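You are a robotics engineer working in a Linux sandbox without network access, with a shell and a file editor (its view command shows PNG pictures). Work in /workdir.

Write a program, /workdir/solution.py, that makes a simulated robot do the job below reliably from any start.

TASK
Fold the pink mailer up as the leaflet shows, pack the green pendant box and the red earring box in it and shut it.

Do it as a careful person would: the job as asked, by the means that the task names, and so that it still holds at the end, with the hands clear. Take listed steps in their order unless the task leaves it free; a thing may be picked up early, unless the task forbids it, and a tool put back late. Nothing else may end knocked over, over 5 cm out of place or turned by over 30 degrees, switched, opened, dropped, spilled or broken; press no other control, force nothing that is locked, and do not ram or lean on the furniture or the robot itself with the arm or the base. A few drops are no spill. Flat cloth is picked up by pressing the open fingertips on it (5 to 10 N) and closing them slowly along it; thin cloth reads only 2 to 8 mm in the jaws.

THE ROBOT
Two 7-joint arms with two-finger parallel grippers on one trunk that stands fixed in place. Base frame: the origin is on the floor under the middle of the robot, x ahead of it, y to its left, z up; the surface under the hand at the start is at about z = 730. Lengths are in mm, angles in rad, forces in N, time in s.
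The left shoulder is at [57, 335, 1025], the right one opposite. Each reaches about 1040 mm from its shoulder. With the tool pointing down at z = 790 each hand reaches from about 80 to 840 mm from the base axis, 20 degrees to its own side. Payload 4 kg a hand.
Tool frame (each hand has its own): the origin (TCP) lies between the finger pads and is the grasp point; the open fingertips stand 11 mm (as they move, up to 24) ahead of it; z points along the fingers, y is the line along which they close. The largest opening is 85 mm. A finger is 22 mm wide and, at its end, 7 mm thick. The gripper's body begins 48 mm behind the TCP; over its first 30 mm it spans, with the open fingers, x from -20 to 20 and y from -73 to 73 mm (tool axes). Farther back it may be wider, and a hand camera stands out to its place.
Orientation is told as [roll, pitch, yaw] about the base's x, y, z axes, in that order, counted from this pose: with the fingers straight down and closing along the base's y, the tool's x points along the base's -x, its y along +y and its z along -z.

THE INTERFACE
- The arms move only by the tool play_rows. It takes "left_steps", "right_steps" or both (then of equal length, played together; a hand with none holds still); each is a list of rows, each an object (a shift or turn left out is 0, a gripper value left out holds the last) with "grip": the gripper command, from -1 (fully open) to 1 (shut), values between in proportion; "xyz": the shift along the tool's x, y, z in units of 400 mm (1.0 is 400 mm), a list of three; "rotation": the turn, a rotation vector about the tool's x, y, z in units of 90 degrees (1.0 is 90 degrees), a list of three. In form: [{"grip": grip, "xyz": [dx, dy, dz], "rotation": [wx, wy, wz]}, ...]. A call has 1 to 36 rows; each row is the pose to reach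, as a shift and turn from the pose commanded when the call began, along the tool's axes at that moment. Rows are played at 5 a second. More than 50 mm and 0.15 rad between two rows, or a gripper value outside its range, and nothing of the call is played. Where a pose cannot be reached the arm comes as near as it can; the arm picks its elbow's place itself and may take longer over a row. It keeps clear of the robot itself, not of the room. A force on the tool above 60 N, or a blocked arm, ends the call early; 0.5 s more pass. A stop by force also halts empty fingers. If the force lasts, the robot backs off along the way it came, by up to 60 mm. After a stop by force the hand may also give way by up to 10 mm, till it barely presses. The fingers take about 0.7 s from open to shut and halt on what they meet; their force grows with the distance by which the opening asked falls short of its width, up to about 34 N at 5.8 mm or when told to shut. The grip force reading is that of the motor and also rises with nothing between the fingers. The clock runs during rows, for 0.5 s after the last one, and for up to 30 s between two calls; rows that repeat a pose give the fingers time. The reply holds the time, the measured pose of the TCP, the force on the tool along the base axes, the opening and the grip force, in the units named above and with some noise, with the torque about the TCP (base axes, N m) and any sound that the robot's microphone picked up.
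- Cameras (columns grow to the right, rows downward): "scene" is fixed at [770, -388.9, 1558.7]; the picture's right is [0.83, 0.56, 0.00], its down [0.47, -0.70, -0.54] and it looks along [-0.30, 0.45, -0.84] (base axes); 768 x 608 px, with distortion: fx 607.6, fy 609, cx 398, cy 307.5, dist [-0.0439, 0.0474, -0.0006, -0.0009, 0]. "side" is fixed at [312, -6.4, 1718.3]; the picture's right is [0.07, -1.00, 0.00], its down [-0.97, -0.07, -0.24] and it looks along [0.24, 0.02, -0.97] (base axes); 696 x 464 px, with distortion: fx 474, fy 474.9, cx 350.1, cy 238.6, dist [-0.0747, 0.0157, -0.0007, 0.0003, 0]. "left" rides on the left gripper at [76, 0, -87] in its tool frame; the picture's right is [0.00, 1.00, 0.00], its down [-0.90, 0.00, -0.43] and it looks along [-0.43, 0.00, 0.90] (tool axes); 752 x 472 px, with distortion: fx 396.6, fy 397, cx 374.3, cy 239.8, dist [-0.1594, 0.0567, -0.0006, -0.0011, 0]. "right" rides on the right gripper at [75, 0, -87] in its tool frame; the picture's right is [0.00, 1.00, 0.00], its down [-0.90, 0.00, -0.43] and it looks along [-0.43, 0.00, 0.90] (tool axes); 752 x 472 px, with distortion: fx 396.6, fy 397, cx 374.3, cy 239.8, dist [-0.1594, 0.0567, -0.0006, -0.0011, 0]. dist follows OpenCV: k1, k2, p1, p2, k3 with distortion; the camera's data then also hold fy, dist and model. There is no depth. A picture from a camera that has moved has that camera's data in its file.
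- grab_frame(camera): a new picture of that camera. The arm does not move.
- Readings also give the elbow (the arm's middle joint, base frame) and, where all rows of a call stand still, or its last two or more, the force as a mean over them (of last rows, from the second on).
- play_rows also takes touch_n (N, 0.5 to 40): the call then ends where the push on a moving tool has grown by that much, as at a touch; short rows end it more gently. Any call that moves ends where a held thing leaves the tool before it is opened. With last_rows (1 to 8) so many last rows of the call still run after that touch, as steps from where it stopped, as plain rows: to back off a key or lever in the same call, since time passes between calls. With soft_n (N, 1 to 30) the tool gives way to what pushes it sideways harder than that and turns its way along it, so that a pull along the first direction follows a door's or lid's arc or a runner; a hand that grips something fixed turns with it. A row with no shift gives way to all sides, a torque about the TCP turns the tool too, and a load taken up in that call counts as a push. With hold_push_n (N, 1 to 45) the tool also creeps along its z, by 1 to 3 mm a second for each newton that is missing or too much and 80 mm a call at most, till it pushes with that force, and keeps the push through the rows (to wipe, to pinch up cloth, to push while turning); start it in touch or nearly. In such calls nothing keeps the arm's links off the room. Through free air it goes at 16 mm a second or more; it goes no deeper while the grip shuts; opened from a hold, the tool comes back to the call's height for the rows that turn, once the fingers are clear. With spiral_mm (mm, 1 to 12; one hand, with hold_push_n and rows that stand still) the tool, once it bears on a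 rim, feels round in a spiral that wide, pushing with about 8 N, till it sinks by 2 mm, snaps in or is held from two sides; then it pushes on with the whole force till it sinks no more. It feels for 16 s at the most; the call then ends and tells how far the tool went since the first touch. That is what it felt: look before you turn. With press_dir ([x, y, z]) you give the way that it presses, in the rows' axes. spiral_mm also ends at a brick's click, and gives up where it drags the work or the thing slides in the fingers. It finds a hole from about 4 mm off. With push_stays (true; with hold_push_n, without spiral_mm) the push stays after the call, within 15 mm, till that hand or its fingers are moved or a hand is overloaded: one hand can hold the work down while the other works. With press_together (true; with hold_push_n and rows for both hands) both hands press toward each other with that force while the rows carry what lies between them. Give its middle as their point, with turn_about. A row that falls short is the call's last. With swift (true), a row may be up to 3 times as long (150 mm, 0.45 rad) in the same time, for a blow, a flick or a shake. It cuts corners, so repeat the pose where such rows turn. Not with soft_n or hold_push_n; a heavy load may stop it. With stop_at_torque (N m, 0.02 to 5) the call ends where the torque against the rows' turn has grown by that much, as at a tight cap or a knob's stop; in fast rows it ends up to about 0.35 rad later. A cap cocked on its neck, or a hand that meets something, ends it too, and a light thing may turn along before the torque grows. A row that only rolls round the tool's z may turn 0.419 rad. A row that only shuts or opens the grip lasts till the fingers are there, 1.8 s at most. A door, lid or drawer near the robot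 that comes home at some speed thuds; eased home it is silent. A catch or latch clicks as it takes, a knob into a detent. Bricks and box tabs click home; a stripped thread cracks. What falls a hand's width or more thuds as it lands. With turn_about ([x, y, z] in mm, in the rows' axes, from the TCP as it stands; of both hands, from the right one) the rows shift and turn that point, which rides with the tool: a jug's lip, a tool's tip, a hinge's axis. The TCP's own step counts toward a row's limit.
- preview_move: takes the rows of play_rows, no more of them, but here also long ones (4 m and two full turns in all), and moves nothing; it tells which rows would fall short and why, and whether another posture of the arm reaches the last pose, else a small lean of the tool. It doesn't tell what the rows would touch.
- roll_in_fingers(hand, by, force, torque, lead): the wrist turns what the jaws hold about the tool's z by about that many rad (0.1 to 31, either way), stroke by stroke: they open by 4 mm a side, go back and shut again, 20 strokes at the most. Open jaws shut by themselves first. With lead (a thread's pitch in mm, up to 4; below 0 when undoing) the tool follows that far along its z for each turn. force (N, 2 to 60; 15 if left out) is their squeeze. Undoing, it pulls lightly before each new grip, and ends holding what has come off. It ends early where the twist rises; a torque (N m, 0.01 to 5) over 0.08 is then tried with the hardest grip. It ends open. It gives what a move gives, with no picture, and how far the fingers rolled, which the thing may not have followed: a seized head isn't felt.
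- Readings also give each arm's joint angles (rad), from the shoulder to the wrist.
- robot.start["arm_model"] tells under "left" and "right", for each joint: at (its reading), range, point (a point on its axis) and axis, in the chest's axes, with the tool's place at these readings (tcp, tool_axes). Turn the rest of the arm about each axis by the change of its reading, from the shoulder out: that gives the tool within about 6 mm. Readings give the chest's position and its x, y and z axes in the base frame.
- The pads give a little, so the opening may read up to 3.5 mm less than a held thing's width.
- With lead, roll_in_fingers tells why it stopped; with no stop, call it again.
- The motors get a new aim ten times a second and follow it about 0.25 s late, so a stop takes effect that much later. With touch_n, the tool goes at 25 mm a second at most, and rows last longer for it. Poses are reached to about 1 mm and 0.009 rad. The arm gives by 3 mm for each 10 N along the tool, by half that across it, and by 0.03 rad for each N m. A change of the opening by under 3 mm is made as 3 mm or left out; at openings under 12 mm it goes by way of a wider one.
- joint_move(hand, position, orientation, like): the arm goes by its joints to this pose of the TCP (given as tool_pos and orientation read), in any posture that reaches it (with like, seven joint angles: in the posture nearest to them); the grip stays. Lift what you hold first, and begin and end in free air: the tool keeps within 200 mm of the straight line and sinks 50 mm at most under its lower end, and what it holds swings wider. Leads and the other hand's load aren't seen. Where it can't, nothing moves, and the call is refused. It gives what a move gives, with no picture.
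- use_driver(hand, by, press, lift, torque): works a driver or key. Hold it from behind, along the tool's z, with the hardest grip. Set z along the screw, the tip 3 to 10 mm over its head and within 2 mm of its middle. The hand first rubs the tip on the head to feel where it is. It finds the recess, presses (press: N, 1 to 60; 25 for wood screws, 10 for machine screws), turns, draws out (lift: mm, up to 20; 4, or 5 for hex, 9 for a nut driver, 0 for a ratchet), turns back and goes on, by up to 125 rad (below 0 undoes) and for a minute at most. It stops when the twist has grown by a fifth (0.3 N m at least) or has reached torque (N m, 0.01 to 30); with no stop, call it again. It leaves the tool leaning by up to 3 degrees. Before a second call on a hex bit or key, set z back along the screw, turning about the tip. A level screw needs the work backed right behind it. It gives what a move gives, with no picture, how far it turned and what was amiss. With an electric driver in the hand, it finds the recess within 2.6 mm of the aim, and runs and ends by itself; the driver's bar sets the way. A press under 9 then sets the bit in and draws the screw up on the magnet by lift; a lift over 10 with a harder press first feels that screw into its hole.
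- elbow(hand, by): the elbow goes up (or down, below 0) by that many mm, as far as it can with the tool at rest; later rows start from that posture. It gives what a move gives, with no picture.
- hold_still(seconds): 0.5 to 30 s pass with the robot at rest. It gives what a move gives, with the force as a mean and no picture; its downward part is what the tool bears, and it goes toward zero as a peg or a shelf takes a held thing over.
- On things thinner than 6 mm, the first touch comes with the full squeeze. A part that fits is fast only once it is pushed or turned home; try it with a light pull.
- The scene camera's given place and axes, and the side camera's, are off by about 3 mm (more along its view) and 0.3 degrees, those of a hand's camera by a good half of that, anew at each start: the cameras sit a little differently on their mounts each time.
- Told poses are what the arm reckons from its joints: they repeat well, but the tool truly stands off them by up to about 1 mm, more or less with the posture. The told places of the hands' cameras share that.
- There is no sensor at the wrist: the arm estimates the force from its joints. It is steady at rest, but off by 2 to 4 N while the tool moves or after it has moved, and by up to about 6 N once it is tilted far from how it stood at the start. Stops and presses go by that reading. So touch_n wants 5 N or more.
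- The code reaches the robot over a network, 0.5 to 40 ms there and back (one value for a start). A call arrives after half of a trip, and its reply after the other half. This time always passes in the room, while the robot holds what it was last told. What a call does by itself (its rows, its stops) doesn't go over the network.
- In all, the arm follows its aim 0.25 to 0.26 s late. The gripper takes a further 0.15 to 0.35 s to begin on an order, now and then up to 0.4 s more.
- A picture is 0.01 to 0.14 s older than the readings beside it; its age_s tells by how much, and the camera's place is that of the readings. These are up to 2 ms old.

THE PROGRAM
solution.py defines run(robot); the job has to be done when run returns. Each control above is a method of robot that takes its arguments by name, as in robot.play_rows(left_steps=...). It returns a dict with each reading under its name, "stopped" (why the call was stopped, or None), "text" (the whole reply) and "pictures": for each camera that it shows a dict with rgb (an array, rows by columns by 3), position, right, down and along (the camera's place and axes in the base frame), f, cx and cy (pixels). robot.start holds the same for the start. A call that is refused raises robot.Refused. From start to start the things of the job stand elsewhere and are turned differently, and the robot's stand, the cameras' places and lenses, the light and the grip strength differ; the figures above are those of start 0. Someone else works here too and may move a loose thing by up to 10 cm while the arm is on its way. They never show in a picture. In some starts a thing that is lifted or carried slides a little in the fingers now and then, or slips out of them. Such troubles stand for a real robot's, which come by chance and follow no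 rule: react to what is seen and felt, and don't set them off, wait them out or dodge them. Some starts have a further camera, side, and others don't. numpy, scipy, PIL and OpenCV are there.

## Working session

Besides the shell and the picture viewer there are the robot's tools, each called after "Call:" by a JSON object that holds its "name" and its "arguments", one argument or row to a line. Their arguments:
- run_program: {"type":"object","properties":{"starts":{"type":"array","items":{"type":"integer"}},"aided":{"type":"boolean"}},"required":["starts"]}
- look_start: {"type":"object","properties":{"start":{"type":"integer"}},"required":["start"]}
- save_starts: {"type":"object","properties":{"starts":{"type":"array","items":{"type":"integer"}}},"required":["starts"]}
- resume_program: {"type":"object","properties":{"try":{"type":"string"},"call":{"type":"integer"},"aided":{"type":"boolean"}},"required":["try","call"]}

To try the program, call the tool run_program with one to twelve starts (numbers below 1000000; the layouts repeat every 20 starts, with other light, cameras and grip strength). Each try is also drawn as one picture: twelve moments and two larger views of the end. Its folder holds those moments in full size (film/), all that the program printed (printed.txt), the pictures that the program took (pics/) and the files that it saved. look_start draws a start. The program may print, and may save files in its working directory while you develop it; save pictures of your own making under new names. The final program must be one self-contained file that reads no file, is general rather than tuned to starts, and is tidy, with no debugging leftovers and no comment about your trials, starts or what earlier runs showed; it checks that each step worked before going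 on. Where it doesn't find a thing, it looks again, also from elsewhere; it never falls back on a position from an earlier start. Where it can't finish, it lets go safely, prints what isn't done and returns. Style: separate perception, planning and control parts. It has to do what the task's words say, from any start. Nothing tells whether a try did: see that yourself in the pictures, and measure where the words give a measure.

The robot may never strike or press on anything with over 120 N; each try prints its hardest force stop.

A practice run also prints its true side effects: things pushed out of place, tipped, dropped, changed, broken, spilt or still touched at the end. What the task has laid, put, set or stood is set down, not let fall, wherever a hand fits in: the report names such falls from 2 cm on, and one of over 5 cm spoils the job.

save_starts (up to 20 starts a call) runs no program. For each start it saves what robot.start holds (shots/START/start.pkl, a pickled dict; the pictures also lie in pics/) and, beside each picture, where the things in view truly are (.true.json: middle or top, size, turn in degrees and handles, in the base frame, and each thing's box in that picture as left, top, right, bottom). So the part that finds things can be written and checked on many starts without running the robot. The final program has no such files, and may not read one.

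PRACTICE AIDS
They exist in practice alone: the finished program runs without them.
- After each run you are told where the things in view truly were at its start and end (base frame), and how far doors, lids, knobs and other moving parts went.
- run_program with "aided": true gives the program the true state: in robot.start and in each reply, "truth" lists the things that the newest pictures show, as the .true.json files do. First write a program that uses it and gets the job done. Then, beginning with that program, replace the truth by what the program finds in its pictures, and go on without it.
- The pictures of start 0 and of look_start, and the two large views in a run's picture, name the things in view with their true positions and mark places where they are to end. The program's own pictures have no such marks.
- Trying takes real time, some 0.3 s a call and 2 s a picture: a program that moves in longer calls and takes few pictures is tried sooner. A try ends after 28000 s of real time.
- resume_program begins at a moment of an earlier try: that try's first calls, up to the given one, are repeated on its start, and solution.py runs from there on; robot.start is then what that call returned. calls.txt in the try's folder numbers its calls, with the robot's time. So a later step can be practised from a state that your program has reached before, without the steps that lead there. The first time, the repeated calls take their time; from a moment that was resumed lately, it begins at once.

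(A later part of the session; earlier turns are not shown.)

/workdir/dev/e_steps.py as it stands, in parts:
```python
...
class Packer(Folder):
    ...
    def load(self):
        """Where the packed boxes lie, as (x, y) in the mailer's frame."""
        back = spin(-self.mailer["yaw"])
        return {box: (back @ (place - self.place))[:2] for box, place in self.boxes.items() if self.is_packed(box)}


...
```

View /workdir/view/z.png

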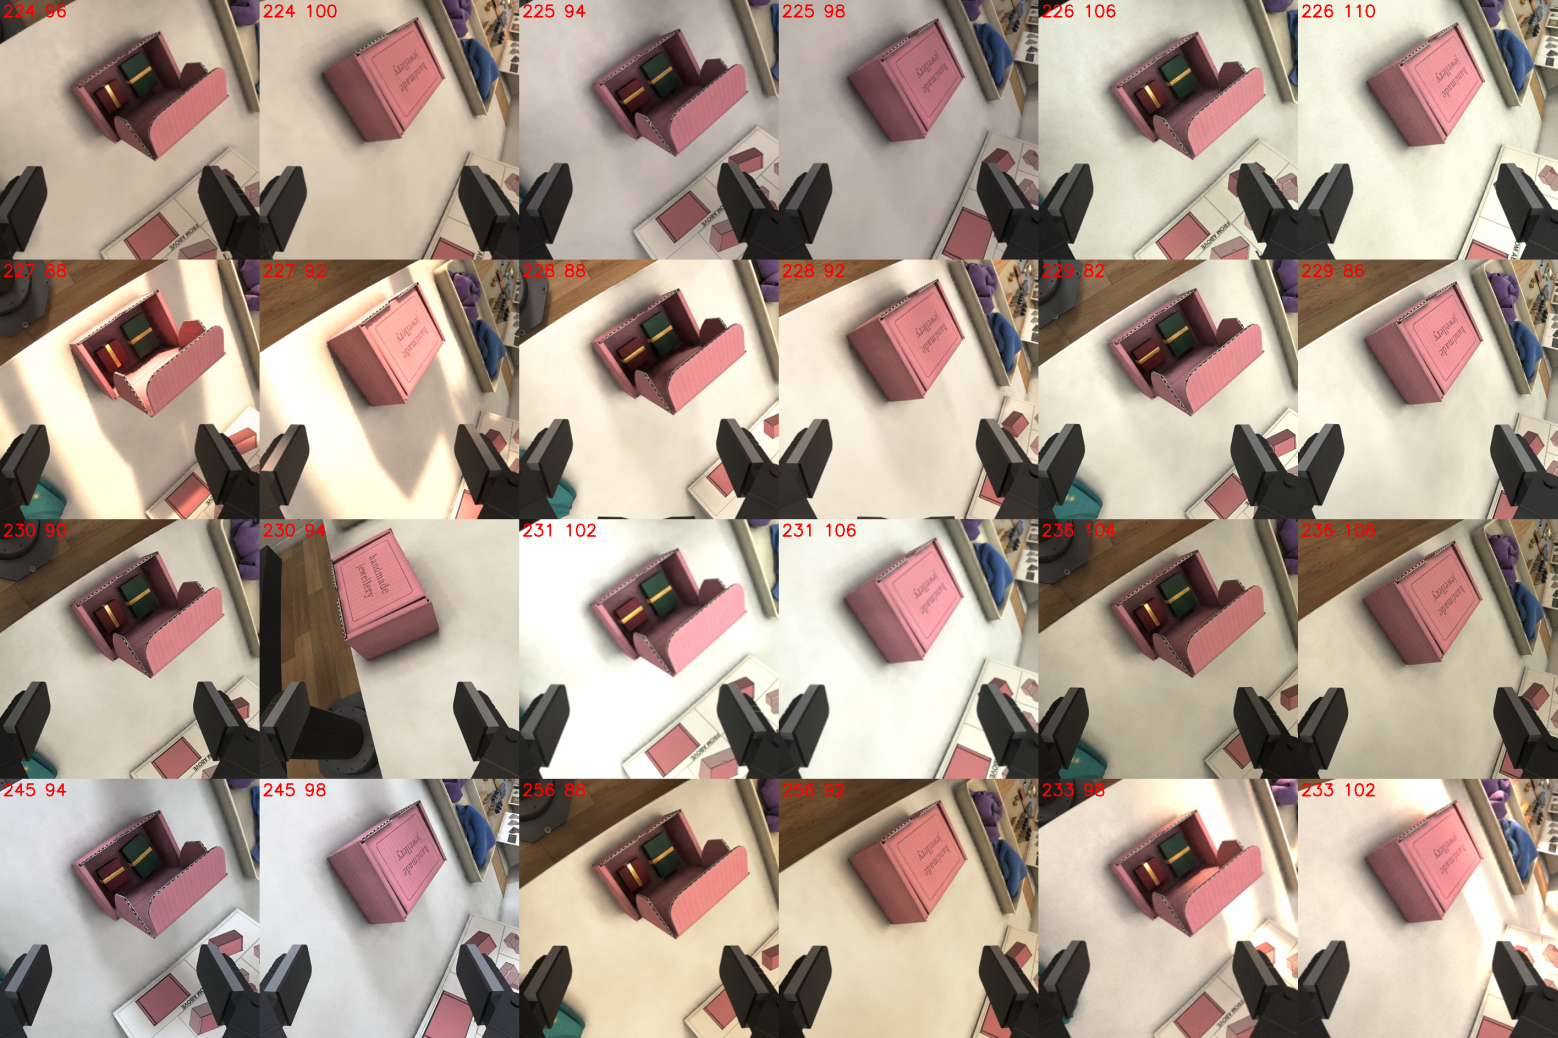

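View /workdir/runs/063_start230/film.png

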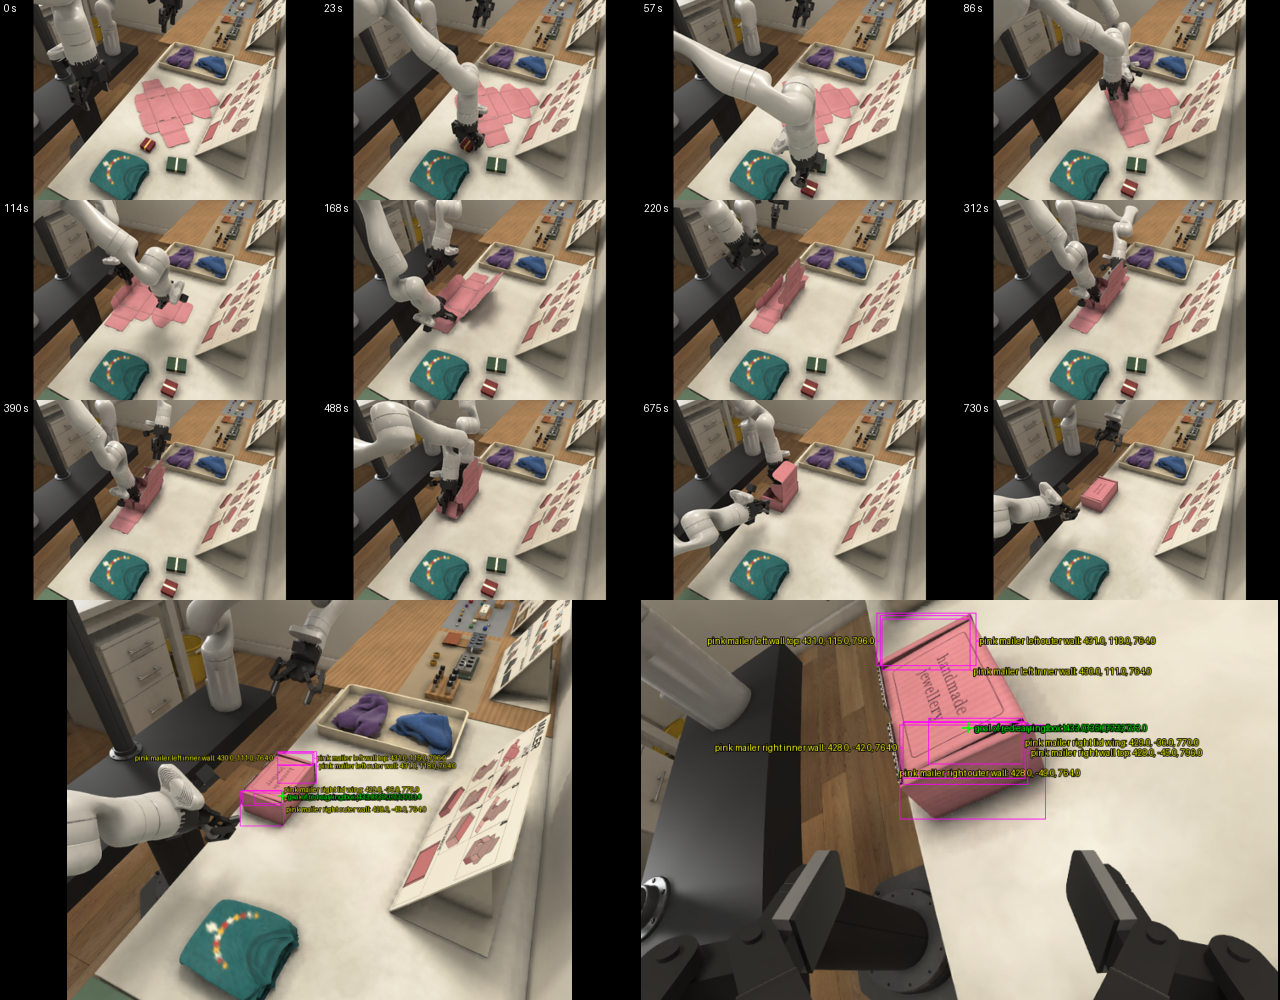

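```bash
cd /workdir; tail -24 runs/063_start230/calls.txt | tr '\n' ';'; echo; tail -20 runs/063_start229/calls.txt | tr '\n' ';'; echo; python3 - <<'E'
import json,glob,numpy as np
for s in (230,229):
    fs=sorted(glob.glob(f'/workdir/runs/063_start{s}/pics/*.json'),key=lambda f:int(f.split('/')[-1].split('_')[0]))[-4:]
    for f in fs: d=json.load(open(f)); print(s,f.split('/')[-1],np.round(d['position']),np.round(d['along'],2),np.round(d['right'],2))
E
grep -n "def lookout" -A12 dev/c_plan.py; grep -n "def low_lookout" -A6 dev/c_plan.py; cat dev/b_pose.py
```

```text
341 691.2 s play_rows;342 697.6 s play_rows;343 697.6 s grab_frame;344 697.7 s grab_frame;345 698.9 s play_rows;346 701.6 s play_rows;347 704.3 s play_rows;348 705.8 s play_rows;349 707.1 s play_rows;350 708.2 s play_rows;351 709.2 s play_rows;352 710.1 s play_rows;353 711.0 s play_rows;354 711.9 s play_rows;355 713.3 s play_rows;356 714.7 s play_rows;357 715.6 s play_rows;358 716.6 s play_rows;359 722.1 s hold_still;360 723.6 s play_rows;361 725.7 s play_rows;362 730.0 s play_rows;363 730.1 s grab_frame;364 730.1 s grab_frame;
311 642.6 s play_rows;312 645.4 s play_rows;313 648.2 s play_rows;314 649.8 s play_rows;315 651.1 s play_rows;316 652.2 s play_rows;317 653.2 s play_rows;318 654.1 s play_rows;319 655.0 s play_rows;320 656.0 s play_rows;321 657.0 s play_rows;322 658.4 s play_rows;323 659.8 s play_rows;324 660.8 s play_rows;325 666.3 s hold_still;326 667.8 s play_rows;327 670.7 s play_rows;328 676.0 s play_rows;329 676.0 s grab_frame;330 676.1 s grab_frame;
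230 391_left.json [636. 258. 902.] [-0.78 -0.44 -0.45] [ 0.14 -0.82  0.55]
230 392_right.json [ 480.  -55. 1067.] [ 0.    0.52 -0.85] [-1.   -0.01 -0.  ]
230 412_left.json [364. 273. 998.] [-0.06 -0.49 -0.87] [-0.99 -0.11  0.13]
230 413_right.json [ 454. -204.  994.] [-0.18  0.52 -0.84] [ 0.9  -0.26 -0.35]
229 355_left.json [641. 333. 903.] [-0.77 -0.44 -0.45] [ 0.15 -0.82  0.55]
229 356_right.json [ 488.   17. 1066.] [-0.01  0.52 -0.85] [-1.   -0.01  0.  ]
229 376_left.json [291. 368. 966.] [ 0.39 -0.61 -0.69] [-0.49  0.49 -0.72]
229 377_right.json [ 361. -148.  967.] [ 0.39  0.61 -0.69] [0.49 0.5  0.72]
64:def lookout(twist=-30.0):
65-    """From here the hand's camera sees the whole mailer."""
66-    return Pose((127, -24, 292), twist, (26, -1), FULL_OPENING)
67-
68-
69-def low_lookout():
70-    """From here a lid that is not quite down shows over the far side's top."""
71-    return Pose((200, -10, 150), -30, (55, -1), FULL_OPENING)
72-
73-
74-def aside():
75-    """Where a hand waits and watches while the other one works."""
76-    return Pose((240, -24, 270), -50, (35, -1), FULL_OPENING)
69:def low_lookout():
70-    """From here a lid that is not quite down shows over the far side's top."""
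71-    return Pose((200, -10, 150), -30, (55, -1), FULL_OPENING)
72-
73-
74-def aside():
75-    """Where a hand waits and watches while the other one works."""

# ---------------------------------------------------------------- planning: hand poses and reach

DOWN = np.array([[0.0, -1.0, 0.0], [-1.0, 0.0, 0.0], [0.0, 0.0, -1.0]])
FULL_OPENING = 85.0
MIDDLE_TWIST = 137.0
SHOULDER = {LEFT: vec(-335, 57, 295), RIGHT: vec(335, 57, 295)}


def tip_reach(opening):
    """How far the fingertips stand ahead of the TCP."""
    return np.sqrt(57.15 ** 2 - (opening / 2 - 5.7) ** 2) - 32.9


def leaning(lean):
    size = np.hypot(*lean)
    return turn((-lean[1] / size, lean[0] / size, 0), size) if size > 1e-6 else np.eye(3)


class Pose:
    """A hand's pose, told by the point between its fingertips.

    twist: the turn about the fingers; at 0 they close along x and the camera is on the robot's side.
    lean: the way (x, y) in which the hand's body leans from upright, as long as the angle.
    opening: the gap between the fingers; with squeeze they are told to shut on a thing that wide.
    """

    def __init__(self, tip, twist, lean=(0, 0), opening=0.0, squeeze=False):
        self.tip, self.twist, self.lean = vec(*tip), float(twist), vec(*lean)
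        self.opening, self.squeeze = float(opening), squeeze

    @property
    def axes(self):
        return leaning(self.lean) @ spin(self.twist) @ DOWN

    @property
    def tcp(self):
        return self.tip - self.axes[:, 2] * tip_reach(self.opening)

    def but(self, **changes):
        return Pose(**{**vars(self), **changes})

    def turned_to(self, axes):
        body = -axes[:, 2]
        lean = unit(body[:2]) * np.degrees(np.arctan2(np.hypot(*body[:2]), body[2]))
        upright = leaning(lean).T @ axes @ DOWN.T
        twist = np.degrees(np.arctan2(upright[1, 0], upright[0, 0]))
        return self.but(twist=nearest_turn(twist, self.twist), lean=lean)

    def swung(self, degrees):
        """Turned about the line along which the fingers close."""
        return self.turned_to(self.axes @ turn((0, 1, 0), degrees))

    def shifted(self, x=0.0, y=0.0, z=0.0):
        return self.but(tip=self.tip + vec(x, y, z))

    def at_height(self, z):
        return self.but(tip=(*self.tip[:2], z))

    def backed(self, distance):
        return self.but(tip=self.tip - distance * self.axes[:, 2])

    def mirrored(self, sign):
        """The right hand's pose as it is for sign 1, the left hand's counterpart for sign -1."""
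        return self.but(tip=self.tip * (sign, 1, 1), twist=self.twist * sign, lean=self.lean * (sign, 1))

    def toward(self, other, share):
        def mix(name):
            return getattr(self, name) * (1 - share) + getattr(other, name) * share
        return Pose(mix("tip"), mix("twist"), mix("lean"), mix("opening"), other.squeeze)


def nearest_turn(angle, middle):
    return (angle - middle + 180) % 360 - 180 + middle


def in_range(hand, twist):
    """The same twist within the turns that this hand's wrist can make."""
    return nearest_turn(twist, -MIDDLE_TWIST * SIGN[hand])


def placed(hand, pose, place):
    """A pose in the frame of a thing at the place (x, y, yaw) as that hand's pose in the bench frame."""
    x, y, yaw = place
    turned = spin(yaw)
    return pose.but(tip=turned @ pose.tip + vec(x, y, 0), twist=in_range(hand, pose.twist + yaw),
                    lean=turned[:2, :2] @ pose.lean)


def reach_margin(hand, pose):
    """How far the pose is from where the arm is stretched or doubled up, or the hand meets the robot's stand."""
    distance = np.linalg.norm(pose.tcp - 310 * pose.axes[:, 2] - SHOULDER[hand])
    return min(distance - 240, 735 - distance, (pose.tcp - 110 * pose.axes[:, 2])[1] - 185)


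def easiest(options, poses_of):
    """The first option for which all (hand, pose) are well within reach, or else the one nearest to that."""
    return max(options, key=lambda option: min(35, *(reach_margin(hand, pose) for hand, pose in poses_of(option))))
```

Call:
{"name": "run_program", "arguments": {
  "starts": [240,241,242,243,252,254,255,257,258,259]
}}

```text
start 240: the program ran to its end; ended at 732 s after 362 calls; force stops 0; side effects: none; picture: runs/064_start240/film.png
truly, at the start (base frame, mm): pink mailer middle [476.0, 122.0, 731.0], turned -133.0 degrees; green pendant box middle [685.0, -174.0, 740.0], turned -107.0 degrees; pink mailer inside top [479.0, 119.0, 733.0], turned -133.0 degrees; red earring box middle [548.0, -150.0, 741.0], turned -92.0 degrees; folded teal t-shirt middle [515.0, -301.0, 760.0], turned -89.0 degrees; folded teal t-shirt middle [523.0, -298.0, 740.0], turned -91.0 degrees; pink mailer right lid wing middle [535.0, -66.0, 731.0], turned to 0.0 degrees (shut 90.0, open 0.0); pink mailer left front ear middle [486.0, 256.0, 731.0], turned to -0.0 degrees (shut 90.0, open 0.0); pink mailer left outer wall middle [556.0, 206.0, 731.0], turned to -0.0 degrees (shut 90.0, open 0.0); pink mailer right back ear middle [467.0, -12.0, 731.0], turned to 0.0 degrees (shut 90.0, open 0.0); pink mailer left wall top middle [581.0, 232.0, 731.0], turned to 0.0 degrees (shut 90.0, open 0.0); pink mailer front wall middle [414.0, 181.0, 731.0], turned to 0.0 degrees (shut 90.0, open 0.0); pink mailer left inner wall middle [605.0, 258.0, 731.0], turned to 0.0 degrees (shut 90.0, open 0.0); pink mailer tuck flap middle [660.0, -52.0, 731.0], turned to -0.0 degrees (shut 90.0, open 0.0); pink mailer left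 back ear middle [610.0, 139.0, 731.0], turned to 0.0 degrees (shut 90.0, open 0.0); pink mailer lid middle [601.0, 4.0, 731.0], turned to -0.0 degrees (shut 90.0, open 0.0)
truly, at the end (base frame, mm): pink mailer middle [398.0, 63.0, 731.0], turned -90.0 degrees; green pendant box middle [401.0, 97.0, 743.0], turned -91.0 degrees; pink mailer inside top [402.0, 63.0, 733.0], turned -90.0 degrees; red earring box middle [399.0, 27.0, 744.0], turned -1.0 degrees; pink mailer right wall top middle [398.0, -17.0, 796.0], turned to 92.9 degrees (shut 90.0, open 0.0); pink mailer left wall top middle [399.0, 143.0, 796.0], turned to 92.8 degrees (shut 90.0, open 0.0); pink mailer right outer wall middle [398.0, -20.0, 764.0], turned to 89.6 degrees (shut 90.0, open 0.0); pink mailer right inner wall middle [398.0, -13.0, 764.0], turned to 86.4 degrees (shut 90.0, open 0.0); pink mailer right lid wing middle [399.0, -7.0, 770.0], turned to 93.4 degrees (shut 90.0, open 0.0); pink mailer right front ear middle [367.0, -17.0, 763.0], turned to 89.5 degrees (shut 90.0, open 0.0); pink mailer right back ear middle [427.0, -17.0, 762.0], turned to 89.5 degrees (shut 90.0, open 0.0); pink mailer left front ear middle [368.0, 143.0, 763.0], turned to 89.5 degrees (shut 90.0, open 0.0); pink mailer left outer wall middle [399.0, 147.0, 764.0], turned to 89.6 degrees (shut 90.0, open 0.0); pink mailer left inner wall middle [399.0, 140.0, 764.0], turned to 86.6 degrees (shut 90.0, open 0.0); pink mailer left lid wing middle [400.0, 134.0, 770.0], turned to 93.3 degrees (shut 90.0, open 0.0); pink mailer left back ear middle [428.0, 143.0, 762.0], turned to 89.5 degrees (shut 90.0, open 0.0)
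truly, parts that move: pink mailer right lid wing turns from 90 (shut) to 0 (open) degrees: 0 at the start, -0.3 to 160.4 on the way, 93.4 at the end; pink mailer left front ear turns from 90 (shut) to 0 (open) degrees: -0 at the start, -39.8 to 156.6 on the way, 89.5 at the end; pink mailer left outer wall turns from 90 (shut) to 0 (open) degrees: -0 at the start, -0.2 to 90.4 on the way, 89.6 at the end; pink mailer right back ear turns from 90 (shut) to 0 (open) degrees: 0 at the start, -26.8 to 152.2 on the way, 89.5 at the end; pink mailer left wall top turns from 90 (shut) to 0 (open) degrees: 0 at the start, -5.4 to 98.1 on the way, 92.8 at the end; pink mailer front wall turns from 90 (shut) to 0 (open) degrees: 0 at the start, 0 to 151.7 on the way, 89.2 at the end; pink mailer left inner wall turns from 90 (shut) to 0 (open) degrees: 0 at the start, 0 to 110.5 on the way, 86.6 at the end; pink mailer tuck flap turns from 90 (shut) to 0 (open) degrees: -0 at the start, -0 to 128.9 on the way, 88.3 at the end
The mailer is folded, packed and shut.

start 241: the program ran to its end; ended at 728 s after 369 calls; force stops 0; side effects: none; picture: runs/064_start241/film.png
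truly, at the start (base frame, mm): pink mailer middle [406.0, 69.0, 731.0], turned -117.0 degrees; green pendant box middle [649.0, -181.0, 740.0], turned -78.0 degrees; pink mailer inside top [410.0, 67.0, 733.0], turned -117.0 degrees; red earring box middle [519.0, -159.0, 741.0], turned -90.0 degrees; folded teal t-shirt middle [465.0, -302.0, 760.0], turned -89.0 degrees; folded teal t-shirt middle [473.0, -298.0, 740.0], turned -91.0 degrees; pink mailer right lid wing middle [515.0, -95.0, 731.0], turned to 0.0 degrees (shut 90.0, open 0.0); pink mailer left outer wall middle [460.0, 172.0, 731.0], turned to -0.0 degrees (shut 90.0, open 0.0); pink mailer right back ear middle [434.0, -62.0, 731.0], turned to 0.0 degrees (shut 90.0, open 0.0); pink mailer left back ear middle [530.0, 122.0, 731.0], turned to 0.0 degrees (shut 90.0, open 0.0); pink mailer back wall middle [483.0, 29.0, 731.0], turned to -0.0 degrees (shut 90.0, open 0.0); pink mailer left wall top middle [476.0, 204.0, 731.0], turned to 0.0 degrees (shut 90.0, open 0.0); pink mailer left front ear middle [378.0, 200.0, 731.0], turned to -0.0 degrees (shut 90.0, open 0.0); pink mailer front wall middle [330.0, 109.0, 731.0], turned to 0.0 degrees (shut 90.0, open 0.0); pink mailer left inner wall middle [492.0, 235.0, 731.0], turned to 0.0 degrees (shut 90.0, open 0.0); pink mailer right inner wall middle [321.0, -97.0, 731.0], turned to 0.0 degrees (shut 90.0, open 0.0)
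truly, at the end (base frame, mm): pink mailer middle [406.0, 70.0, 731.0], turned -89.0 degrees; green pendant box middle [407.0, 104.0, 743.0], turned -89.0 degrees; pink mailer inside top [410.0, 70.0, 733.0], turned -89.0 degrees; red earring box middle [407.0, 34.0, 744.0], turned 2.0 degrees; pink mailer right wall top middle [407.0, -11.0, 796.0], turned to 92.9 degrees (shut 90.0, open 0.0); pink mailer left wall top middle [405.0, 150.0, 796.0], turned to 92.5 degrees (shut 90.0, open 0.0); pink mailer right outer wall middle [407.0, -14.0, 764.0], turned to 89.6 degrees (shut 90.0, open 0.0); pink mailer right front ear middle [376.0, -11.0, 763.0], turned to 89.5 degrees (shut 90.0, open 0.0); pink mailer right inner wall middle [407.0, -7.0, 764.0], turned to 86.5 degrees (shut 90.0, open 0.0); pink mailer right lid wing middle [408.0, -1.0, 770.0], turned to 93.1 degrees (shut 90.0, open 0.0); pink mailer right back ear middle [436.0, -10.0, 762.0], turned to 89.5 degrees (shut 90.0, open 0.0); pink mailer left front ear middle [375.0, 149.0, 763.0], turned to 89.5 degrees (shut 90.0, open 0.0); pink mailer left outer wall middle [405.0, 153.0, 764.0], turned to 89.6 degrees (shut 90.0, open 0.0); pink mailer left inner wall middle [405.0, 146.0, 764.0], turned to 86.9 degrees (shut 90.0, open 0.0); pink mailer left lid wing middle [407.0, 141.0, 770.0], turned to 92.0 degrees (shut 90.0, open 0.0); pink mailer left back ear middle [435.0, 150.0, 762.0], turned to 89.5 degrees (shut 90.0, open 0.0)
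truly, parts that move: pink mailer right lid wing turns from 90 (shut) to 0 (open) degrees: 0 at the start, -0.2 to 159.9 on the way, 93.1 at the end; pink mailer left outer wall turns from 90 (shut) to 0 (open) degrees: -0 at the start, -0.2 to 90.4 on the way, 89.6 at the end; pink mailer right back ear turns from 90 (shut) to 0 (open) degrees: 0 at the start, -27.8 to 151.9 on the way, 89.5 at the end; pink mailer left back ear turns from 90 (shut) to 0 (open) degrees: 0 at the start, -27.8 to 145.5 on the way, 89.5 at the end; pink mailer back wall turns from 90 (shut) to 0 (open) degrees: -0 at the start, -0 to 148.3 on the way, 91.2 at the end; pink mailer left wall top turns from 90 (shut) to 0 (open) degrees: 0 at the start, -5.3 to 96.7 on the way, 92.5 at the end; pink mailer left front ear turns from 90 (shut) to 0 (open) degrees: -0 at the start, -39.9 to 156.7 on the way, 89.5 at the end; pink mailer front wall turns from 90 (shut) to 0 (open) degrees: 0 at the start, 0 to 151.7 on the way, 89.2 at the end
The mailer is folded, packed and shut.

start 242: the program ran to its end; ended at 714 s after 352 calls; force stops 0; side effects: none; picture: runs/064_start242/film.png
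truly, at the start (base frame, mm): pink mailer middle [532.0, 44.0, 731.0], turned -85.0 degrees; green pendant box middle [741.0, -229.0, 740.0], turned -79.0 degrees; pink mailer inside top [536.0, 45.0, 733.0], turned -85.0 degrees; red earring box middle [641.0, -183.0, 741.0], turned -93.0 degrees; pink mailer left wall top middle [518.0, 196.0, 731.0], turned to 0.0 degrees (shut 90.0, open 0.0); pink mailer left inner wall middle [515.0, 231.0, 731.0], turned to 0.0 degrees (shut 90.0, open 0.0); pink mailer left outer wall middle [521.0, 160.0, 731.0], turned to -0.0 degrees (shut 90.0, open 0.0); pink mailer left front ear middle [438.0, 140.0, 731.0], turned to -0.0 degrees (shut 90.0, open 0.0); pink mailer left back ear middle [607.0, 155.0, 731.0], turned to 0.0 degrees (shut 90.0, open 0.0); folded teal t-shirt middle [565.0, -351.0, 760.0], turned -89.0 degrees; pink mailer front wall middle [446.0, 37.0, 731.0], turned to 0.0 degrees (shut 90.0, open 0.0); pink mailer back wall middle [618.0, 52.0, 731.0], turned to -0.0 degrees (shut 90.0, open 0.0); pink mailer left lid wing middle [694.0, 155.0, 731.0], turned to 0.0 degrees (shut 90.0, open 0.0); folded teal t-shirt middle [573.0, -348.0, 740.0], turned -91.0 degrees; purple t-shirt middle [496.0, 435.0, 754.0], its own corners (two of the hem, then the upper outer ends) [[452.0, 457.0, 735.0], [484.0, 453.0, 736.0], [434.0, 466.0, 737.0], [527.0, 382.0, 735.0]], the middle of its top edge [503.0, 504.0, 736.0], 28% lying open; pink mailer right inner wall middle [548.0, -142.0, 731.0], turned to 0.0 degrees (shut 90.0, open 0.0)
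truly, at the end (base frame, mm): pink mailer middle [424.0, 39.0, 731.0], turned -91.0 degrees; green pendant box middle [426.0, 73.0, 743.0], turned -91.0 degrees; pink mailer inside top [428.0, 38.0, 733.0], turned -91.0 degrees; red earring box middle [422.0, 2.0, 744.0], turned -91.0 degrees; pink mailer right wall top middle [423.0, -42.0, 796.0], turned to 92.9 degrees (shut 90.0, open 0.0); pink mailer right outer wall middle [423.0, -45.0, 764.0], turned to 89.6 degrees (shut 90.0, open 0.0); pink mailer left wall top middle [424.0, 119.0, 796.0], turned to 92.8 degrees (shut 90.0, open 0.0); pink mailer right lid wing middle [424.0, -33.0, 770.0], turned to 90.7 degrees (shut 90.0, open 0.0); pink mailer right front ear middle [392.0, -41.0, 763.0], turned to 89.5 degrees (shut 90.0, open 0.0); pink mailer right inner wall middle [423.0, -38.0, 764.0], turned to 86.4 degrees (shut 90.0, open 0.0); pink mailer right back ear middle [452.0, -42.0, 762.0], turned to 89.5 degrees (shut 90.0, open 0.0); pink mailer left front ear middle [394.0, 119.0, 763.0], turned to 89.5 degrees (shut 90.0, open 0.0); pink mailer left outer wall middle [425.0, 122.0, 764.0], turned to 89.6 degrees (shut 90.0, open 0.0); pink mailer left inner wall middle [424.0, 115.0, 764.0], turned to 86.6 degrees (shut 90.0, open 0.0); pink mailer left lid wing middle [426.0, 110.0, 770.0], turned to 91.7 degrees (shut 90.0, open 0.0); pink mailer left back ear middle [454.0, 118.0, 762.0], turned to 89.5 degrees (shut 90.0, open 0.0)
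truly, parts that move: pink mailer left wall top turns from 90 (shut) to 0 (open) degrees: 0 at the start, -4.5 to 97.9 on the way, 92.8 at the end; pink mailer left inner wall turns from 90 (shut) to 0 (open) degrees: 0 at the start, 0 to 108.9 on the way, 86.6 at the end; pink mailer left outer wall turns from 90 (shut) to 0 (open) degrees: -0 at the start, -0.3 to 90.4 on the way, 89.6 at the end; pink mailer left front ear turns from 90 (shut) to 0 (open) degrees: -0 at the start, -34.7 to 157.2 on the way, 89.5 at the end; pink mailer left back ear turns from 90 (shut) to 0 (open) degrees: 0 at the start, -27.8 to 144.6 on the way, 89.5 at the end; pink mailer front wall turns from 90 (shut) to 0 (open) degrees: 0 at the start, 0 to 150.4 on the way, 89.2 at the end; pink mailer back wall turns from 90 (shut) to 0 (open) degrees: -0 at the start, -0 to 148.4 on the way, 91.2 at the end; pink mailer left lid wing turns from 90 (shut) to 0 (open) degrees: 0 at the start, 0 to 157 on the way, 91.7 at the end
The mailer is folded, packed and shut.

start 243: the program ran to its end; ended at 513 s after 264 calls; force stops 0; side effects: none; picture: runs/064_start243/film.png
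truly, at the start (base frame, mm): pink mailer middle [339.0, 101.0, 731.0], turned -75.0 degrees; green pendant box middle [572.0, -133.0, 740.0], turned -82.0 degrees; pink mailer inside top [342.0, 102.0, 733.0], turned -75.0 degrees; red earring box middle [485.0, -147.0, 741.0], turned -80.0 degrees; folded teal t-shirt middle [415.0, -302.0, 760.0], turned -89.0 degrees; folded teal t-shirt middle [423.0, -298.0, 740.0], turned -91.0 degrees; pink mailer left lid wing middle [479.0, 239.0, 731.0], turned to 0.0 degrees (shut 90.0, open 0.0); pink mailer left back ear middle [394.0, 224.0, 731.0], turned to 0.0 degrees (shut 90.0, open 0.0); pink mailer lid middle [504.0, 146.0, 731.0], turned to -0.0 degrees (shut 90.0, open 0.0); pink mailer right inner wall middle [387.0, -79.0, 731.0], turned to 0.0 degrees (shut 90.0, open 0.0); pink mailer tuck flap middle [582.0, 167.0, 731.0], turned to -0.0 degrees (shut 90.0, open 0.0); pink mailer back wall middle [422.0, 124.0, 731.0], turned to -0.0 degrees (shut 90.0, open 0.0); pink mailer right wall top middle [378.0, -45.0, 731.0], turned to 0.0 degrees (shut 90.0, open 0.0); pink mailer left outer wall middle [308.0, 213.0, 731.0], turned to -0.0 degrees (shut 90.0, open 0.0); pink mailer left wall top middle [299.0, 248.0, 731.0], turned to 0.0 degrees (shut 90.0, open 0.0); pink mailer right back ear middle [448.0, 23.0, 731.0], turned to 0.0 degrees (shut 90.0, open 0.0)
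truly, at the end (base frame, mm): pink mailer middle [402.0, 75.0, 731.0], turned -90.0 degrees; green pendant box middle [602.0, -317.0, 740.0], turned -90.0 degrees; pink mailer inside top [406.0, 75.0, 733.0], turned -90.0 degrees; red earring box middle [578.0, -226.0, 741.0], turned -90.0 degrees; pink mailer tuck flap middle [486.0, 75.0, 928.0], turned to 0.2 degrees (shut 90.0, open 0.0); pink mailer right lid wing middle [474.0, -21.0, 848.0], turned to 0.2 degrees (shut 90.0, open 0.0); pink mailer left lid wing middle [473.0, 171.0, 848.0], turned to 1.1 degrees (shut 90.0, open 0.0); pink mailer lid middle [473.0, 75.0, 848.0], turned to -0.4 degrees (shut 90.0, open 0.0); pink mailer left wall top middle [402.0, 155.0, 798.0], turned to 71.8 degrees (shut 90.0, open 0.0); pink mailer right front ear middle [372.0, -5.0, 763.0], turned to 92.0 degrees (shut 90.0, open 0.0); pink mailer right back ear middle [437.0, -6.0, 766.0], turned to 87.0 degrees (shut 90.0, open 0.0); pink mailer left front ear middle [371.0, 155.0, 763.0], turned to 89.5 degrees (shut 90.0, open 0.0); pink mailer left inner wall middle [402.0, 151.0, 767.0], turned to 107.2 degrees (shut 90.0, open 0.0); pink mailer left outer wall middle [401.0, 158.0, 764.0], turned to 89.8 degrees (shut 90.0, open 0.0); pink mailer left back ear middle [436.0, 155.0, 766.0], turned to 89.9 degrees (shut 90.0, open 0.0); pink mailer front wall middle [348.0, 74.0, 764.0], turned to 89.9 degrees (shut 90.0, open 0.0)
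truly, parts that move: pink mailer left lid wing turns from 90 (shut) to 0 (open) degrees: 0 at the start, 0 to 1.3 on the way, 1.1 at the end; pink mailer left back ear turns from 90 (shut) to 0 (open) degrees: 0 at the start, -27.4 to 141.2 on the way, 89.9 at the end; pink mailer lid turns from 90 (shut) to 0 (open) degrees: -0 at the start, -2.9 to 3.4 on the way, -0.4 at the end; pink mailer right inner wall turns from 90 (shut) to 0 (open) degrees: 0 at the start, 0 to 1.3 on the way, 0.6 at the end; pink mailer tuck flap turns from 90 (shut) to 0 (open) degrees: -0 at the start, -0 to 0.2 on the way, 0.2 at the end; pink mailer back wall turns from 90 (shut) to 0 (open) degrees: -0 at the start, -0 to 147.9 on the way, 81.5 at the end; pink mailer right wall top turns from 90 (shut) to 0 (open) degrees: 0 at the start, -1.1 to 0 on the way, -0.5 at the end; pink mailer left outer wall turns from 90 (shut) to 0 (open) degrees: -0 at the start, -0.3 to 90.5 on the way, 89.8 at the end
Stopped: rolling the left side into its slots did not work. Not done: rolling the left side into its slots, raising the right side, rolling the right side into its slots, packing the green pendant box, packing the red earring box, folding the flap and the left wing, folding the right wing, shutting the lid.

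start 252: the program ran to its end; ended at 717 s after 351 calls; force stops 0; side effects: none; picture: runs/064_start252/film.png
truly, at the start (base frame, mm): pink mailer middle [411.0, 172.0, 731.0], turned -97.0 degrees; green pendant box middle [640.0, -38.0, 740.0], turned -66.0 degrees; pink mailer inside top [415.0, 172.0, 733.0], turned -97.0 degrees; red earring box middle [519.0, -9.0, 741.0], turned -90.0 degrees; folded teal t-shirt middle [465.0, -152.0, 760.0], turned -89.0 degrees; folded teal t-shirt middle [473.0, -148.0, 740.0], turned -91.0 degrees; blue t-shirt middle [588.0, 652.0, 757.0], its own corners (two of the hem, then the upper outer ends) [[636.0, 707.0, 769.0], [638.0, 556.0, 736.0], [492.0, 637.0, 735.0], [619.0, 726.0, 761.0]], the middle of its top edge [633.0, 718.0, 736.0], 25% lying open; pink mailer right lid wing middle [571.0, 57.0, 731.0], turned to 0.0 degrees (shut 90.0, open 0.0); pink mailer right back ear middle [484.0, 60.0, 731.0], turned to 0.0 degrees (shut 90.0, open 0.0); pink mailer right inner wall middle [390.0, -13.0, 731.0], turned to 0.0 degrees (shut 90.0, open 0.0); shirt tray middle [490.0, 644.0, 750.0], turned -90.0 degrees; pink mailer right wall top middle [394.0, 22.0, 731.0], turned to 0.0 degrees (shut 90.0, open 0.0); pink mailer right outer wall middle [398.0, 57.0, 731.0], turned to -0.0 degrees (shut 90.0, open 0.0); pink mailer left inner wall middle [433.0, 358.0, 731.0], turned to 0.0 degrees (shut 90.0, open 0.0); pink mailer left lid wing middle [593.0, 248.0, 731.0], turned to 0.0 degrees (shut 90.0, open 0.0); pink mailer left back ear middle [508.0, 266.0, 731.0], turned to 0.0 degrees (shut 90.0, open 0.0)
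truly, at the end (base frame, mm): pink mailer middle [417.0, 225.0, 731.0], turned -90.0 degrees; green pendant box middle [419.0, 258.0, 743.0], turned -89.0 degrees; pink mailer inside top [421.0, 225.0, 733.0], turned -90.0 degrees; red earring box middle [420.0, 187.0, 744.0], turned 0.0 degrees; pink mailer right wall top middle [416.0, 145.0, 796.0], turned to 92.9 degrees (shut 90.0, open 0.0); pink mailer left wall top middle [417.0, 306.0, 796.0], turned to 92.7 degrees (shut 90.0, open 0.0); pink mailer right outer wall middle [416.0, 142.0, 764.0], turned to 89.6 degrees (shut 90.0, open 0.0); pink mailer right lid wing middle [418.0, 154.0, 770.0], turned to 90.9 degrees (shut 90.0, open 0.0); pink mailer right inner wall middle [416.0, 149.0, 764.0], turned to 86.5 degrees (shut 90.0, open 0.0); pink mailer right front ear middle [386.0, 145.0, 763.0], turned to 89.5 degrees (shut 90.0, open 0.0); pink mailer right back ear middle [446.0, 145.0, 762.0], turned to 89.5 degrees (shut 90.0, open 0.0); pink mailer left front ear middle [387.0, 306.0, 763.0], turned to 89.5 degrees (shut 90.0, open 0.0); pink mailer left outer wall middle [417.0, 309.0, 764.0], turned to 89.6 degrees (shut 90.0, open 0.0); pink mailer left inner wall middle [417.0, 302.0, 764.0], turned to 86.7 degrees (shut 90.0, open 0.0); pink mailer left lid wing middle [419.0, 296.0, 770.0], turned to 92.2 degrees (shut 90.0, open 0.0); pink mailer left back ear middle [447.0, 305.0, 762.0], turned to 89.5 degrees (shut 90.0, open 0.0)
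truly, parts that move: pink mailer right lid wing turns from 90 (shut) to 0 (open) degrees: 0 at the start, -0.5 to 157.7 on the way, 90.9 at the end; pink mailer right back ear turns from 90 (shut) to 0 (open) degrees: 0 at the start, -27.8 to 153.6 on the way, 89.5 at the end; pink mailer right inner wall turns from 90 (shut) to 0 (open) degrees: 0 at the start, -3.4 to 109.4 on the way, 86.5 at the end; pink mailer right wall top turns from 90 (shut) to 0 (open) degrees: 0 at the start, -4.9 to 104.7 on the way, 92.9 at the end; pink mailer right outer wall turns from 90 (shut) to 0 (open) degrees: -0 at the start, -0.3 to 90.4 on the way, 89.6 at the end; pink mailer left inner wall turns from 90 (shut) to 0 (open) degrees: 0 at the start, 0 to 110.1 on the way, 86.7 at the end; pink mailer left lid wing turns from 90 (shut) to 0 (open) degrees: 0 at the start, 0 to 158.1 on the way, 92.2 at the end; pink mailer left back ear turns from 90 (shut) to 0 (open) degrees: 0 at the start, -27.8 to 144.5 on the way, 89.5 at the end
The mailer is folded, packed and shut.

start 254: the program ran to its end; ended at 722 s after 355 calls; force stops 0; side effects: none; picture: runs/064_start254/film.png
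truly, at the start (base frame, mm): pink mailer middle [411.0, 156.0, 731.0], turned -110.0 degrees; green pendant box middle [628.0, -97.0, 740.0], turned -84.0 degrees; pink mailer inside top [415.0, 155.0, 733.0], turned -110.0 degrees; red earring box middle [542.0, -78.0, 741.0], turned -119.0 degrees; pink mailer left wall top middle [462.0, 299.0, 731.0], turned to 0.0 degrees (shut 90.0, open 0.0); pink mailer left outer wall middle [450.0, 265.0, 731.0], turned to -0.0 degrees (shut 90.0, open 0.0); pink mailer left inner wall middle [474.0, 332.0, 731.0], turned to 0.0 degrees (shut 90.0, open 0.0); pink mailer left back ear middle [526.0, 225.0, 731.0], turned to 0.0 degrees (shut 90.0, open 0.0); pink mailer left front ear middle [366.0, 282.0, 731.0], turned to -0.0 degrees (shut 90.0, open 0.0); folded teal t-shirt middle [465.0, -251.0, 760.0], turned -89.0 degrees; pink mailer right back ear middle [457.0, 30.0, 731.0], turned to 0.0 degrees (shut 90.0, open 0.0); pink mailer right inner wall middle [349.0, -20.0, 731.0], turned to 0.0 degrees (shut 90.0, open 0.0); pink mailer right lid wing middle [541.0, 8.0, 731.0], turned to 0.0 degrees (shut 90.0, open 0.0); pink mailer right wall top middle [361.0, 13.0, 731.0], turned to 0.0 degrees (shut 90.0, open 0.0); folded teal t-shirt middle [473.0, -248.0, 740.0], turned -91.0 degrees; pink mailer right outer wall middle [373.0, 47.0, 731.0], turned to -0.0 degrees (shut 90.0, open 0.0)
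truly, at the end (base frame, mm): pink mailer middle [408.0, 121.0, 731.0], turned -91.0 degrees; green pendant box middle [411.0, 155.0, 743.0], turned -91.0 degrees; pink mailer inside top [412.0, 121.0, 733.0], turned -91.0 degrees; red earring box middle [410.0, 83.0, 744.0], turned -91.0 degrees; pink mailer right wall top middle [406.0, 41.0, 796.0], turned to 92.9 degrees (shut 90.0, open 0.0); pink mailer right outer wall middle [406.0, 38.0, 764.0], turned to 89.6 degrees (shut 90.0, open 0.0); pink mailer left wall top middle [409.0, 201.0, 796.0], turned to 92.9 degrees (shut 90.0, open 0.0); pink mailer right lid wing middle [408.0, 50.0, 770.0], turned to 91.3 degrees (shut 90.0, open 0.0); pink mailer right inner wall middle [406.0, 45.0, 764.0], turned to 86.5 degrees (shut 90.0, open 0.0); pink mailer right front ear middle [376.0, 42.0, 763.0], turned to 89.5 degrees (shut 90.0, open 0.0); pink mailer right back ear middle [436.0, 41.0, 762.0], turned to 89.5 degrees (shut 90.0, open 0.0); pink mailer left front ear middle [378.0, 202.0, 763.0], turned to 89.5 degrees (shut 90.0, open 0.0); pink mailer left outer wall middle [409.0, 205.0, 764.0], turned to 89.6 degrees (shut 90.0, open 0.0); pink mailer left inner wall middle [409.0, 198.0, 764.0], turned to 86.5 degrees (shut 90.0, open 0.0); pink mailer left lid wing middle [410.0, 192.0, 770.0], turned to 93.8 degrees (shut 90.0, open 0.0); pink mailer left back ear middle [438.0, 201.0, 762.0], turned to 89.5 degrees (shut 90.0, open 0.0)
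truly, parts that move: pink mailer left wall top turns from 90 (shut) to 0 (open) degrees: 0 at the start, -5.4 to 100.7 on the way, 92.9 at the end; pink mailer left outer wall turns from 90 (shut) to 0 (open) degrees: -0 at the start, -0 to 90.4 on the way, 89.6 at the end; pink mailer left inner wall turns from 90 (shut) to 0 (open) degrees: 0 at the start, 0 to 108.8 on the way, 86.5 at the end; pink mailer left back ear turns from 90 (shut) to 0 (open) degrees: 0 at the start, -27.8 to 144.3 on the way, 89.5 at the end; pink mailer left front ear turns from 90 (shut) to 0 (open) degrees: -0 at the start, -36.7 to 158.4 on the way, 89.5 at the end; pink mailer right back ear turns from 90 (shut) to 0 (open) degrees: 0 at the start, -27.8 to 150.5 on the way, 89.5 at the end; pink mailer right inner wall turns from 90 (shut) to 0 (open) degrees: 0 at the start, 0 to 109.8 on the way, 86.5 at the end; pink mailer right lid wing turns from 90 (shut) to 0 (open) degrees: 0 at the start, -0.6 to 156.6 on the way, 91.3 at the end
The mailer is folded, packed and shut.

start 255: the program ran to its end; ended at 773 s after 377 calls; force stops 0; side effects: none; picture: runs/064_start255/film.png
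truly, at the start (base frame, mm): pink mailer middle [429.0, 189.0, 731.0], turned -119.0 degrees; green pendant box middle [641.0, -97.0, 740.0], turned -109.0 degrees; pink mailer inside top [432.0, 187.0, 733.0], turned -119.0 degrees; red earring box middle [490.0, -102.0, 741.0], turned -91.0 degrees; pink mailer left outer wall middle [485.0, 290.0, 731.0], turned to -0.0 degrees (shut 90.0, open 0.0); pink mailer left wall top middle [503.0, 321.0, 731.0], turned to 0.0 degrees (shut 90.0, open 0.0); pink mailer left front ear middle [405.0, 321.0, 731.0], turned to -0.0 degrees (shut 90.0, open 0.0); pink mailer left back ear middle [554.0, 238.0, 731.0], turned to 0.0 degrees (shut 90.0, open 0.0); pink mailer left inner wall middle [520.0, 352.0, 731.0], turned to 0.0 degrees (shut 90.0, open 0.0); pink mailer front wall middle [353.0, 231.0, 731.0], turned to 0.0 degrees (shut 90.0, open 0.0); pink mailer back wall middle [504.0, 146.0, 731.0], turned to -0.0 degrees (shut 90.0, open 0.0); folded teal t-shirt middle [465.0, -251.0, 760.0], turned -89.0 degrees; pink mailer left lid wing middle [625.0, 188.0, 731.0], turned to 0.0 degrees (shut 90.0, open 0.0); folded teal t-shirt middle [473.0, -248.0, 740.0], turned -91.0 degrees; pink mailer lid middle [578.0, 105.0, 731.0], turned to -0.0 degrees (shut 90.0, open 0.0); pink mailer right outer wall middle [372.0, 88.0, 731.0], turned to -0.0 degrees (shut 90.0, open 0.0)
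truly, at the end (base frame, mm): pink mailer middle [413.0, 131.0, 731.0], turned -91.0 degrees; green pendant box middle [416.0, 167.0, 743.0], turned -90.0 degrees; pink mailer inside top [417.0, 131.0, 733.0], turned -91.0 degrees; red earring box middle [415.0, 96.0, 744.0], turned 0.0 degrees; pink mailer right wall top middle [412.0, 51.0, 796.0], turned to 93.0 degrees (shut 90.0, open 0.0); pink mailer left wall top middle [414.0, 211.0, 796.0], turned to 92.5 degrees (shut 90.0, open 0.0); pink mailer right outer wall middle [412.0, 47.0, 764.0], turned to 89.6 degrees (shut 90.0, open 0.0); pink mailer right inner wall middle [412.0, 54.0, 764.0], turned to 86.3 degrees (shut 90.0, open 0.0); pink mailer right lid wing middle [413.0, 60.0, 770.0], turned to 93.5 degrees (shut 90.0, open 0.0); pink mailer right front ear middle [381.0, 51.0, 763.0], turned to 89.5 degrees (shut 90.0, open 0.0); pink mailer right back ear middle [441.0, 50.0, 762.0], turned to 89.5 degrees (shut 90.0, open 0.0); pink mailer left front ear middle [383.0, 211.0, 763.0], turned to 89.5 degrees (shut 90.0, open 0.0); pink mailer left outer wall middle [414.0, 214.0, 764.0], turned to 89.6 degrees (shut 90.0, open 0.0); pink mailer left inner wall middle [414.0, 207.0, 764.0], turned to 86.9 degrees (shut 90.0, open 0.0); pink mailer left lid wing middle [415.0, 202.0, 770.0], turned to 90.5 degrees (shut 90.0, open 0.0); pink mailer left back ear middle [443.0, 210.0, 762.0], turned to 89.5 degrees (shut 90.0, open 0.0)
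truly, parts that move: pink mailer left outer wall turns from 90 (shut) to 0 (open) degrees: -0 at the start, -0 to 90.4 on the way, 89.6 at the end; pink mailer left wall top turns from 90 (shut) to 0 (open) degrees: 0 at the start, -5.1 to 94 on the way, 92.5 at the end; pink mailer left front ear turns from 90 (shut) to 0 (open) degrees: -0 at the start, -38.5 to 159.2 on the way, 89.5 at the end; pink mailer left back ear turns from 90 (shut) to 0 (open) degrees: 0 at the start, -27.8 to 146.4 on the way, 89.5 at the end; pink mailer left inner wall turns from 90 (shut) to 0 (open) degrees: 0 at the start, 0 to 109.6 on the way, 86.9 at the end; pink mailer front wall turns from 90 (shut) to 0 (open) degrees: 0 at the start, 0 to 151.3 on the way, 89.3 at the end; pink mailer back wall turns from 90 (shut) to 0 (open) degrees: -0 at the start, -0 to 148.2 on the way, 91.1 at the end; pink mailer left lid wing turns from 90 (shut) to 0 (open) degrees: 0 at the start, 0 to 155.3 on the way, 90.5 at the end
The mailer is folded, packed and shut.

start 257: the program ran to its end; ended at 716 s after 346 calls; force stops 0; side effects: none; picture: runs/064_start257/film.png
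truly, at the start (base frame, mm): pink mailer middle [368.0, 122.0, 731.0], turned -120.0 degrees; green pendant box middle [641.0, -136.0, 740.0], turned -96.0 degrees; pink mailer inside top [371.0, 120.0, 733.0], turned -120.0 degrees; red earring box middle [502.0, -151.0, 741.0], turned -109.0 degrees; folded teal t-shirt middle [465.0, -302.0, 760.0], turned -89.0 degrees; folded teal t-shirt middle [473.0, -298.0, 740.0], turned -91.0 degrees; pink mailer right lid wing middle [469.0, -46.0, 731.0], turned to 0.0 degrees (shut 90.0, open 0.0); pink mailer left wall top middle [443.0, 254.0, 731.0], turned to 0.0 degrees (shut 90.0, open 0.0); pink mailer left back ear middle [493.0, 170.0, 731.0], turned to 0.0 degrees (shut 90.0, open 0.0); pink mailer left inner wall middle [460.0, 285.0, 731.0], turned to 0.0 degrees (shut 90.0, open 0.0); pink mailer left outer wall middle [425.0, 223.0, 731.0], turned to -0.0 degrees (shut 90.0, open 0.0); pink mailer left lid wing middle [564.0, 121.0, 731.0], turned to 0.0 degrees (shut 90.0, open 0.0); pink mailer tuck flap middle [587.0, -3.0, 731.0], turned to -0.0 degrees (shut 90.0, open 0.0); pink mailer left front ear middle [345.0, 254.0, 731.0], turned to -0.0 degrees (shut 90.0, open 0.0); pink mailer back wall middle [443.0, 79.0, 731.0], turned to -0.0 degrees (shut 90.0, open 0.0); pink mailer right back ear middle [390.0, -10.0, 731.0], turned to 0.0 degrees (shut 90.0, open 0.0)
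truly, at the end (base frame, mm): pink mailer middle [412.0, 67.0, 731.0], turned -92.0 degrees; green pendant box middle [415.0, 104.0, 743.0], turned -92.0 degrees; pink mailer inside top [416.0, 67.0, 733.0], turned -92.0 degrees; red earring box middle [413.0, 33.0, 744.0], turned 0.0 degrees; pink mailer right wall top middle [409.0, -13.0, 796.0], turned to 93.1 degrees (shut 90.0, open 0.0); pink mailer right outer wall middle [409.0, -16.0, 764.0], turned to 89.6 degrees (shut 90.0, open 0.0); pink mailer left wall top middle [414.0, 147.0, 796.0], turned to 92.5 degrees (shut 90.0, open 0.0); pink mailer right inner wall middle [409.0, -9.0, 764.0], turned to 86.3 degrees (shut 90.0, open 0.0); pink mailer right lid wing middle [411.0, -4.0, 770.0], turned to 92.8 degrees (shut 90.0, open 0.0); pink mailer right front ear middle [378.0, -12.0, 763.0], turned to 89.5 degrees (shut 90.0, open 0.0); pink mailer right back ear middle [438.0, -14.0, 762.0], turned to 89.5 degrees (shut 90.0, open 0.0); pink mailer left front ear middle [384.0, 148.0, 763.0], turned to 89.5 degrees (shut 90.0, open 0.0); pink mailer left outer wall middle [415.0, 151.0, 764.0], turned to 89.6 degrees (shut 90.0, open 0.0); pink mailer left inner wall middle [414.0, 143.0, 764.0], turned to 86.9 degrees (shut 90.0, open 0.0); pink mailer left lid wing middle [415.0, 138.0, 770.0], turned to 91.1 degrees (shut 90.0, open 0.0); pink mailer left back ear middle [444.0, 146.0, 762.0], turned to 89.5 degrees (shut 90.0, open 0.0)
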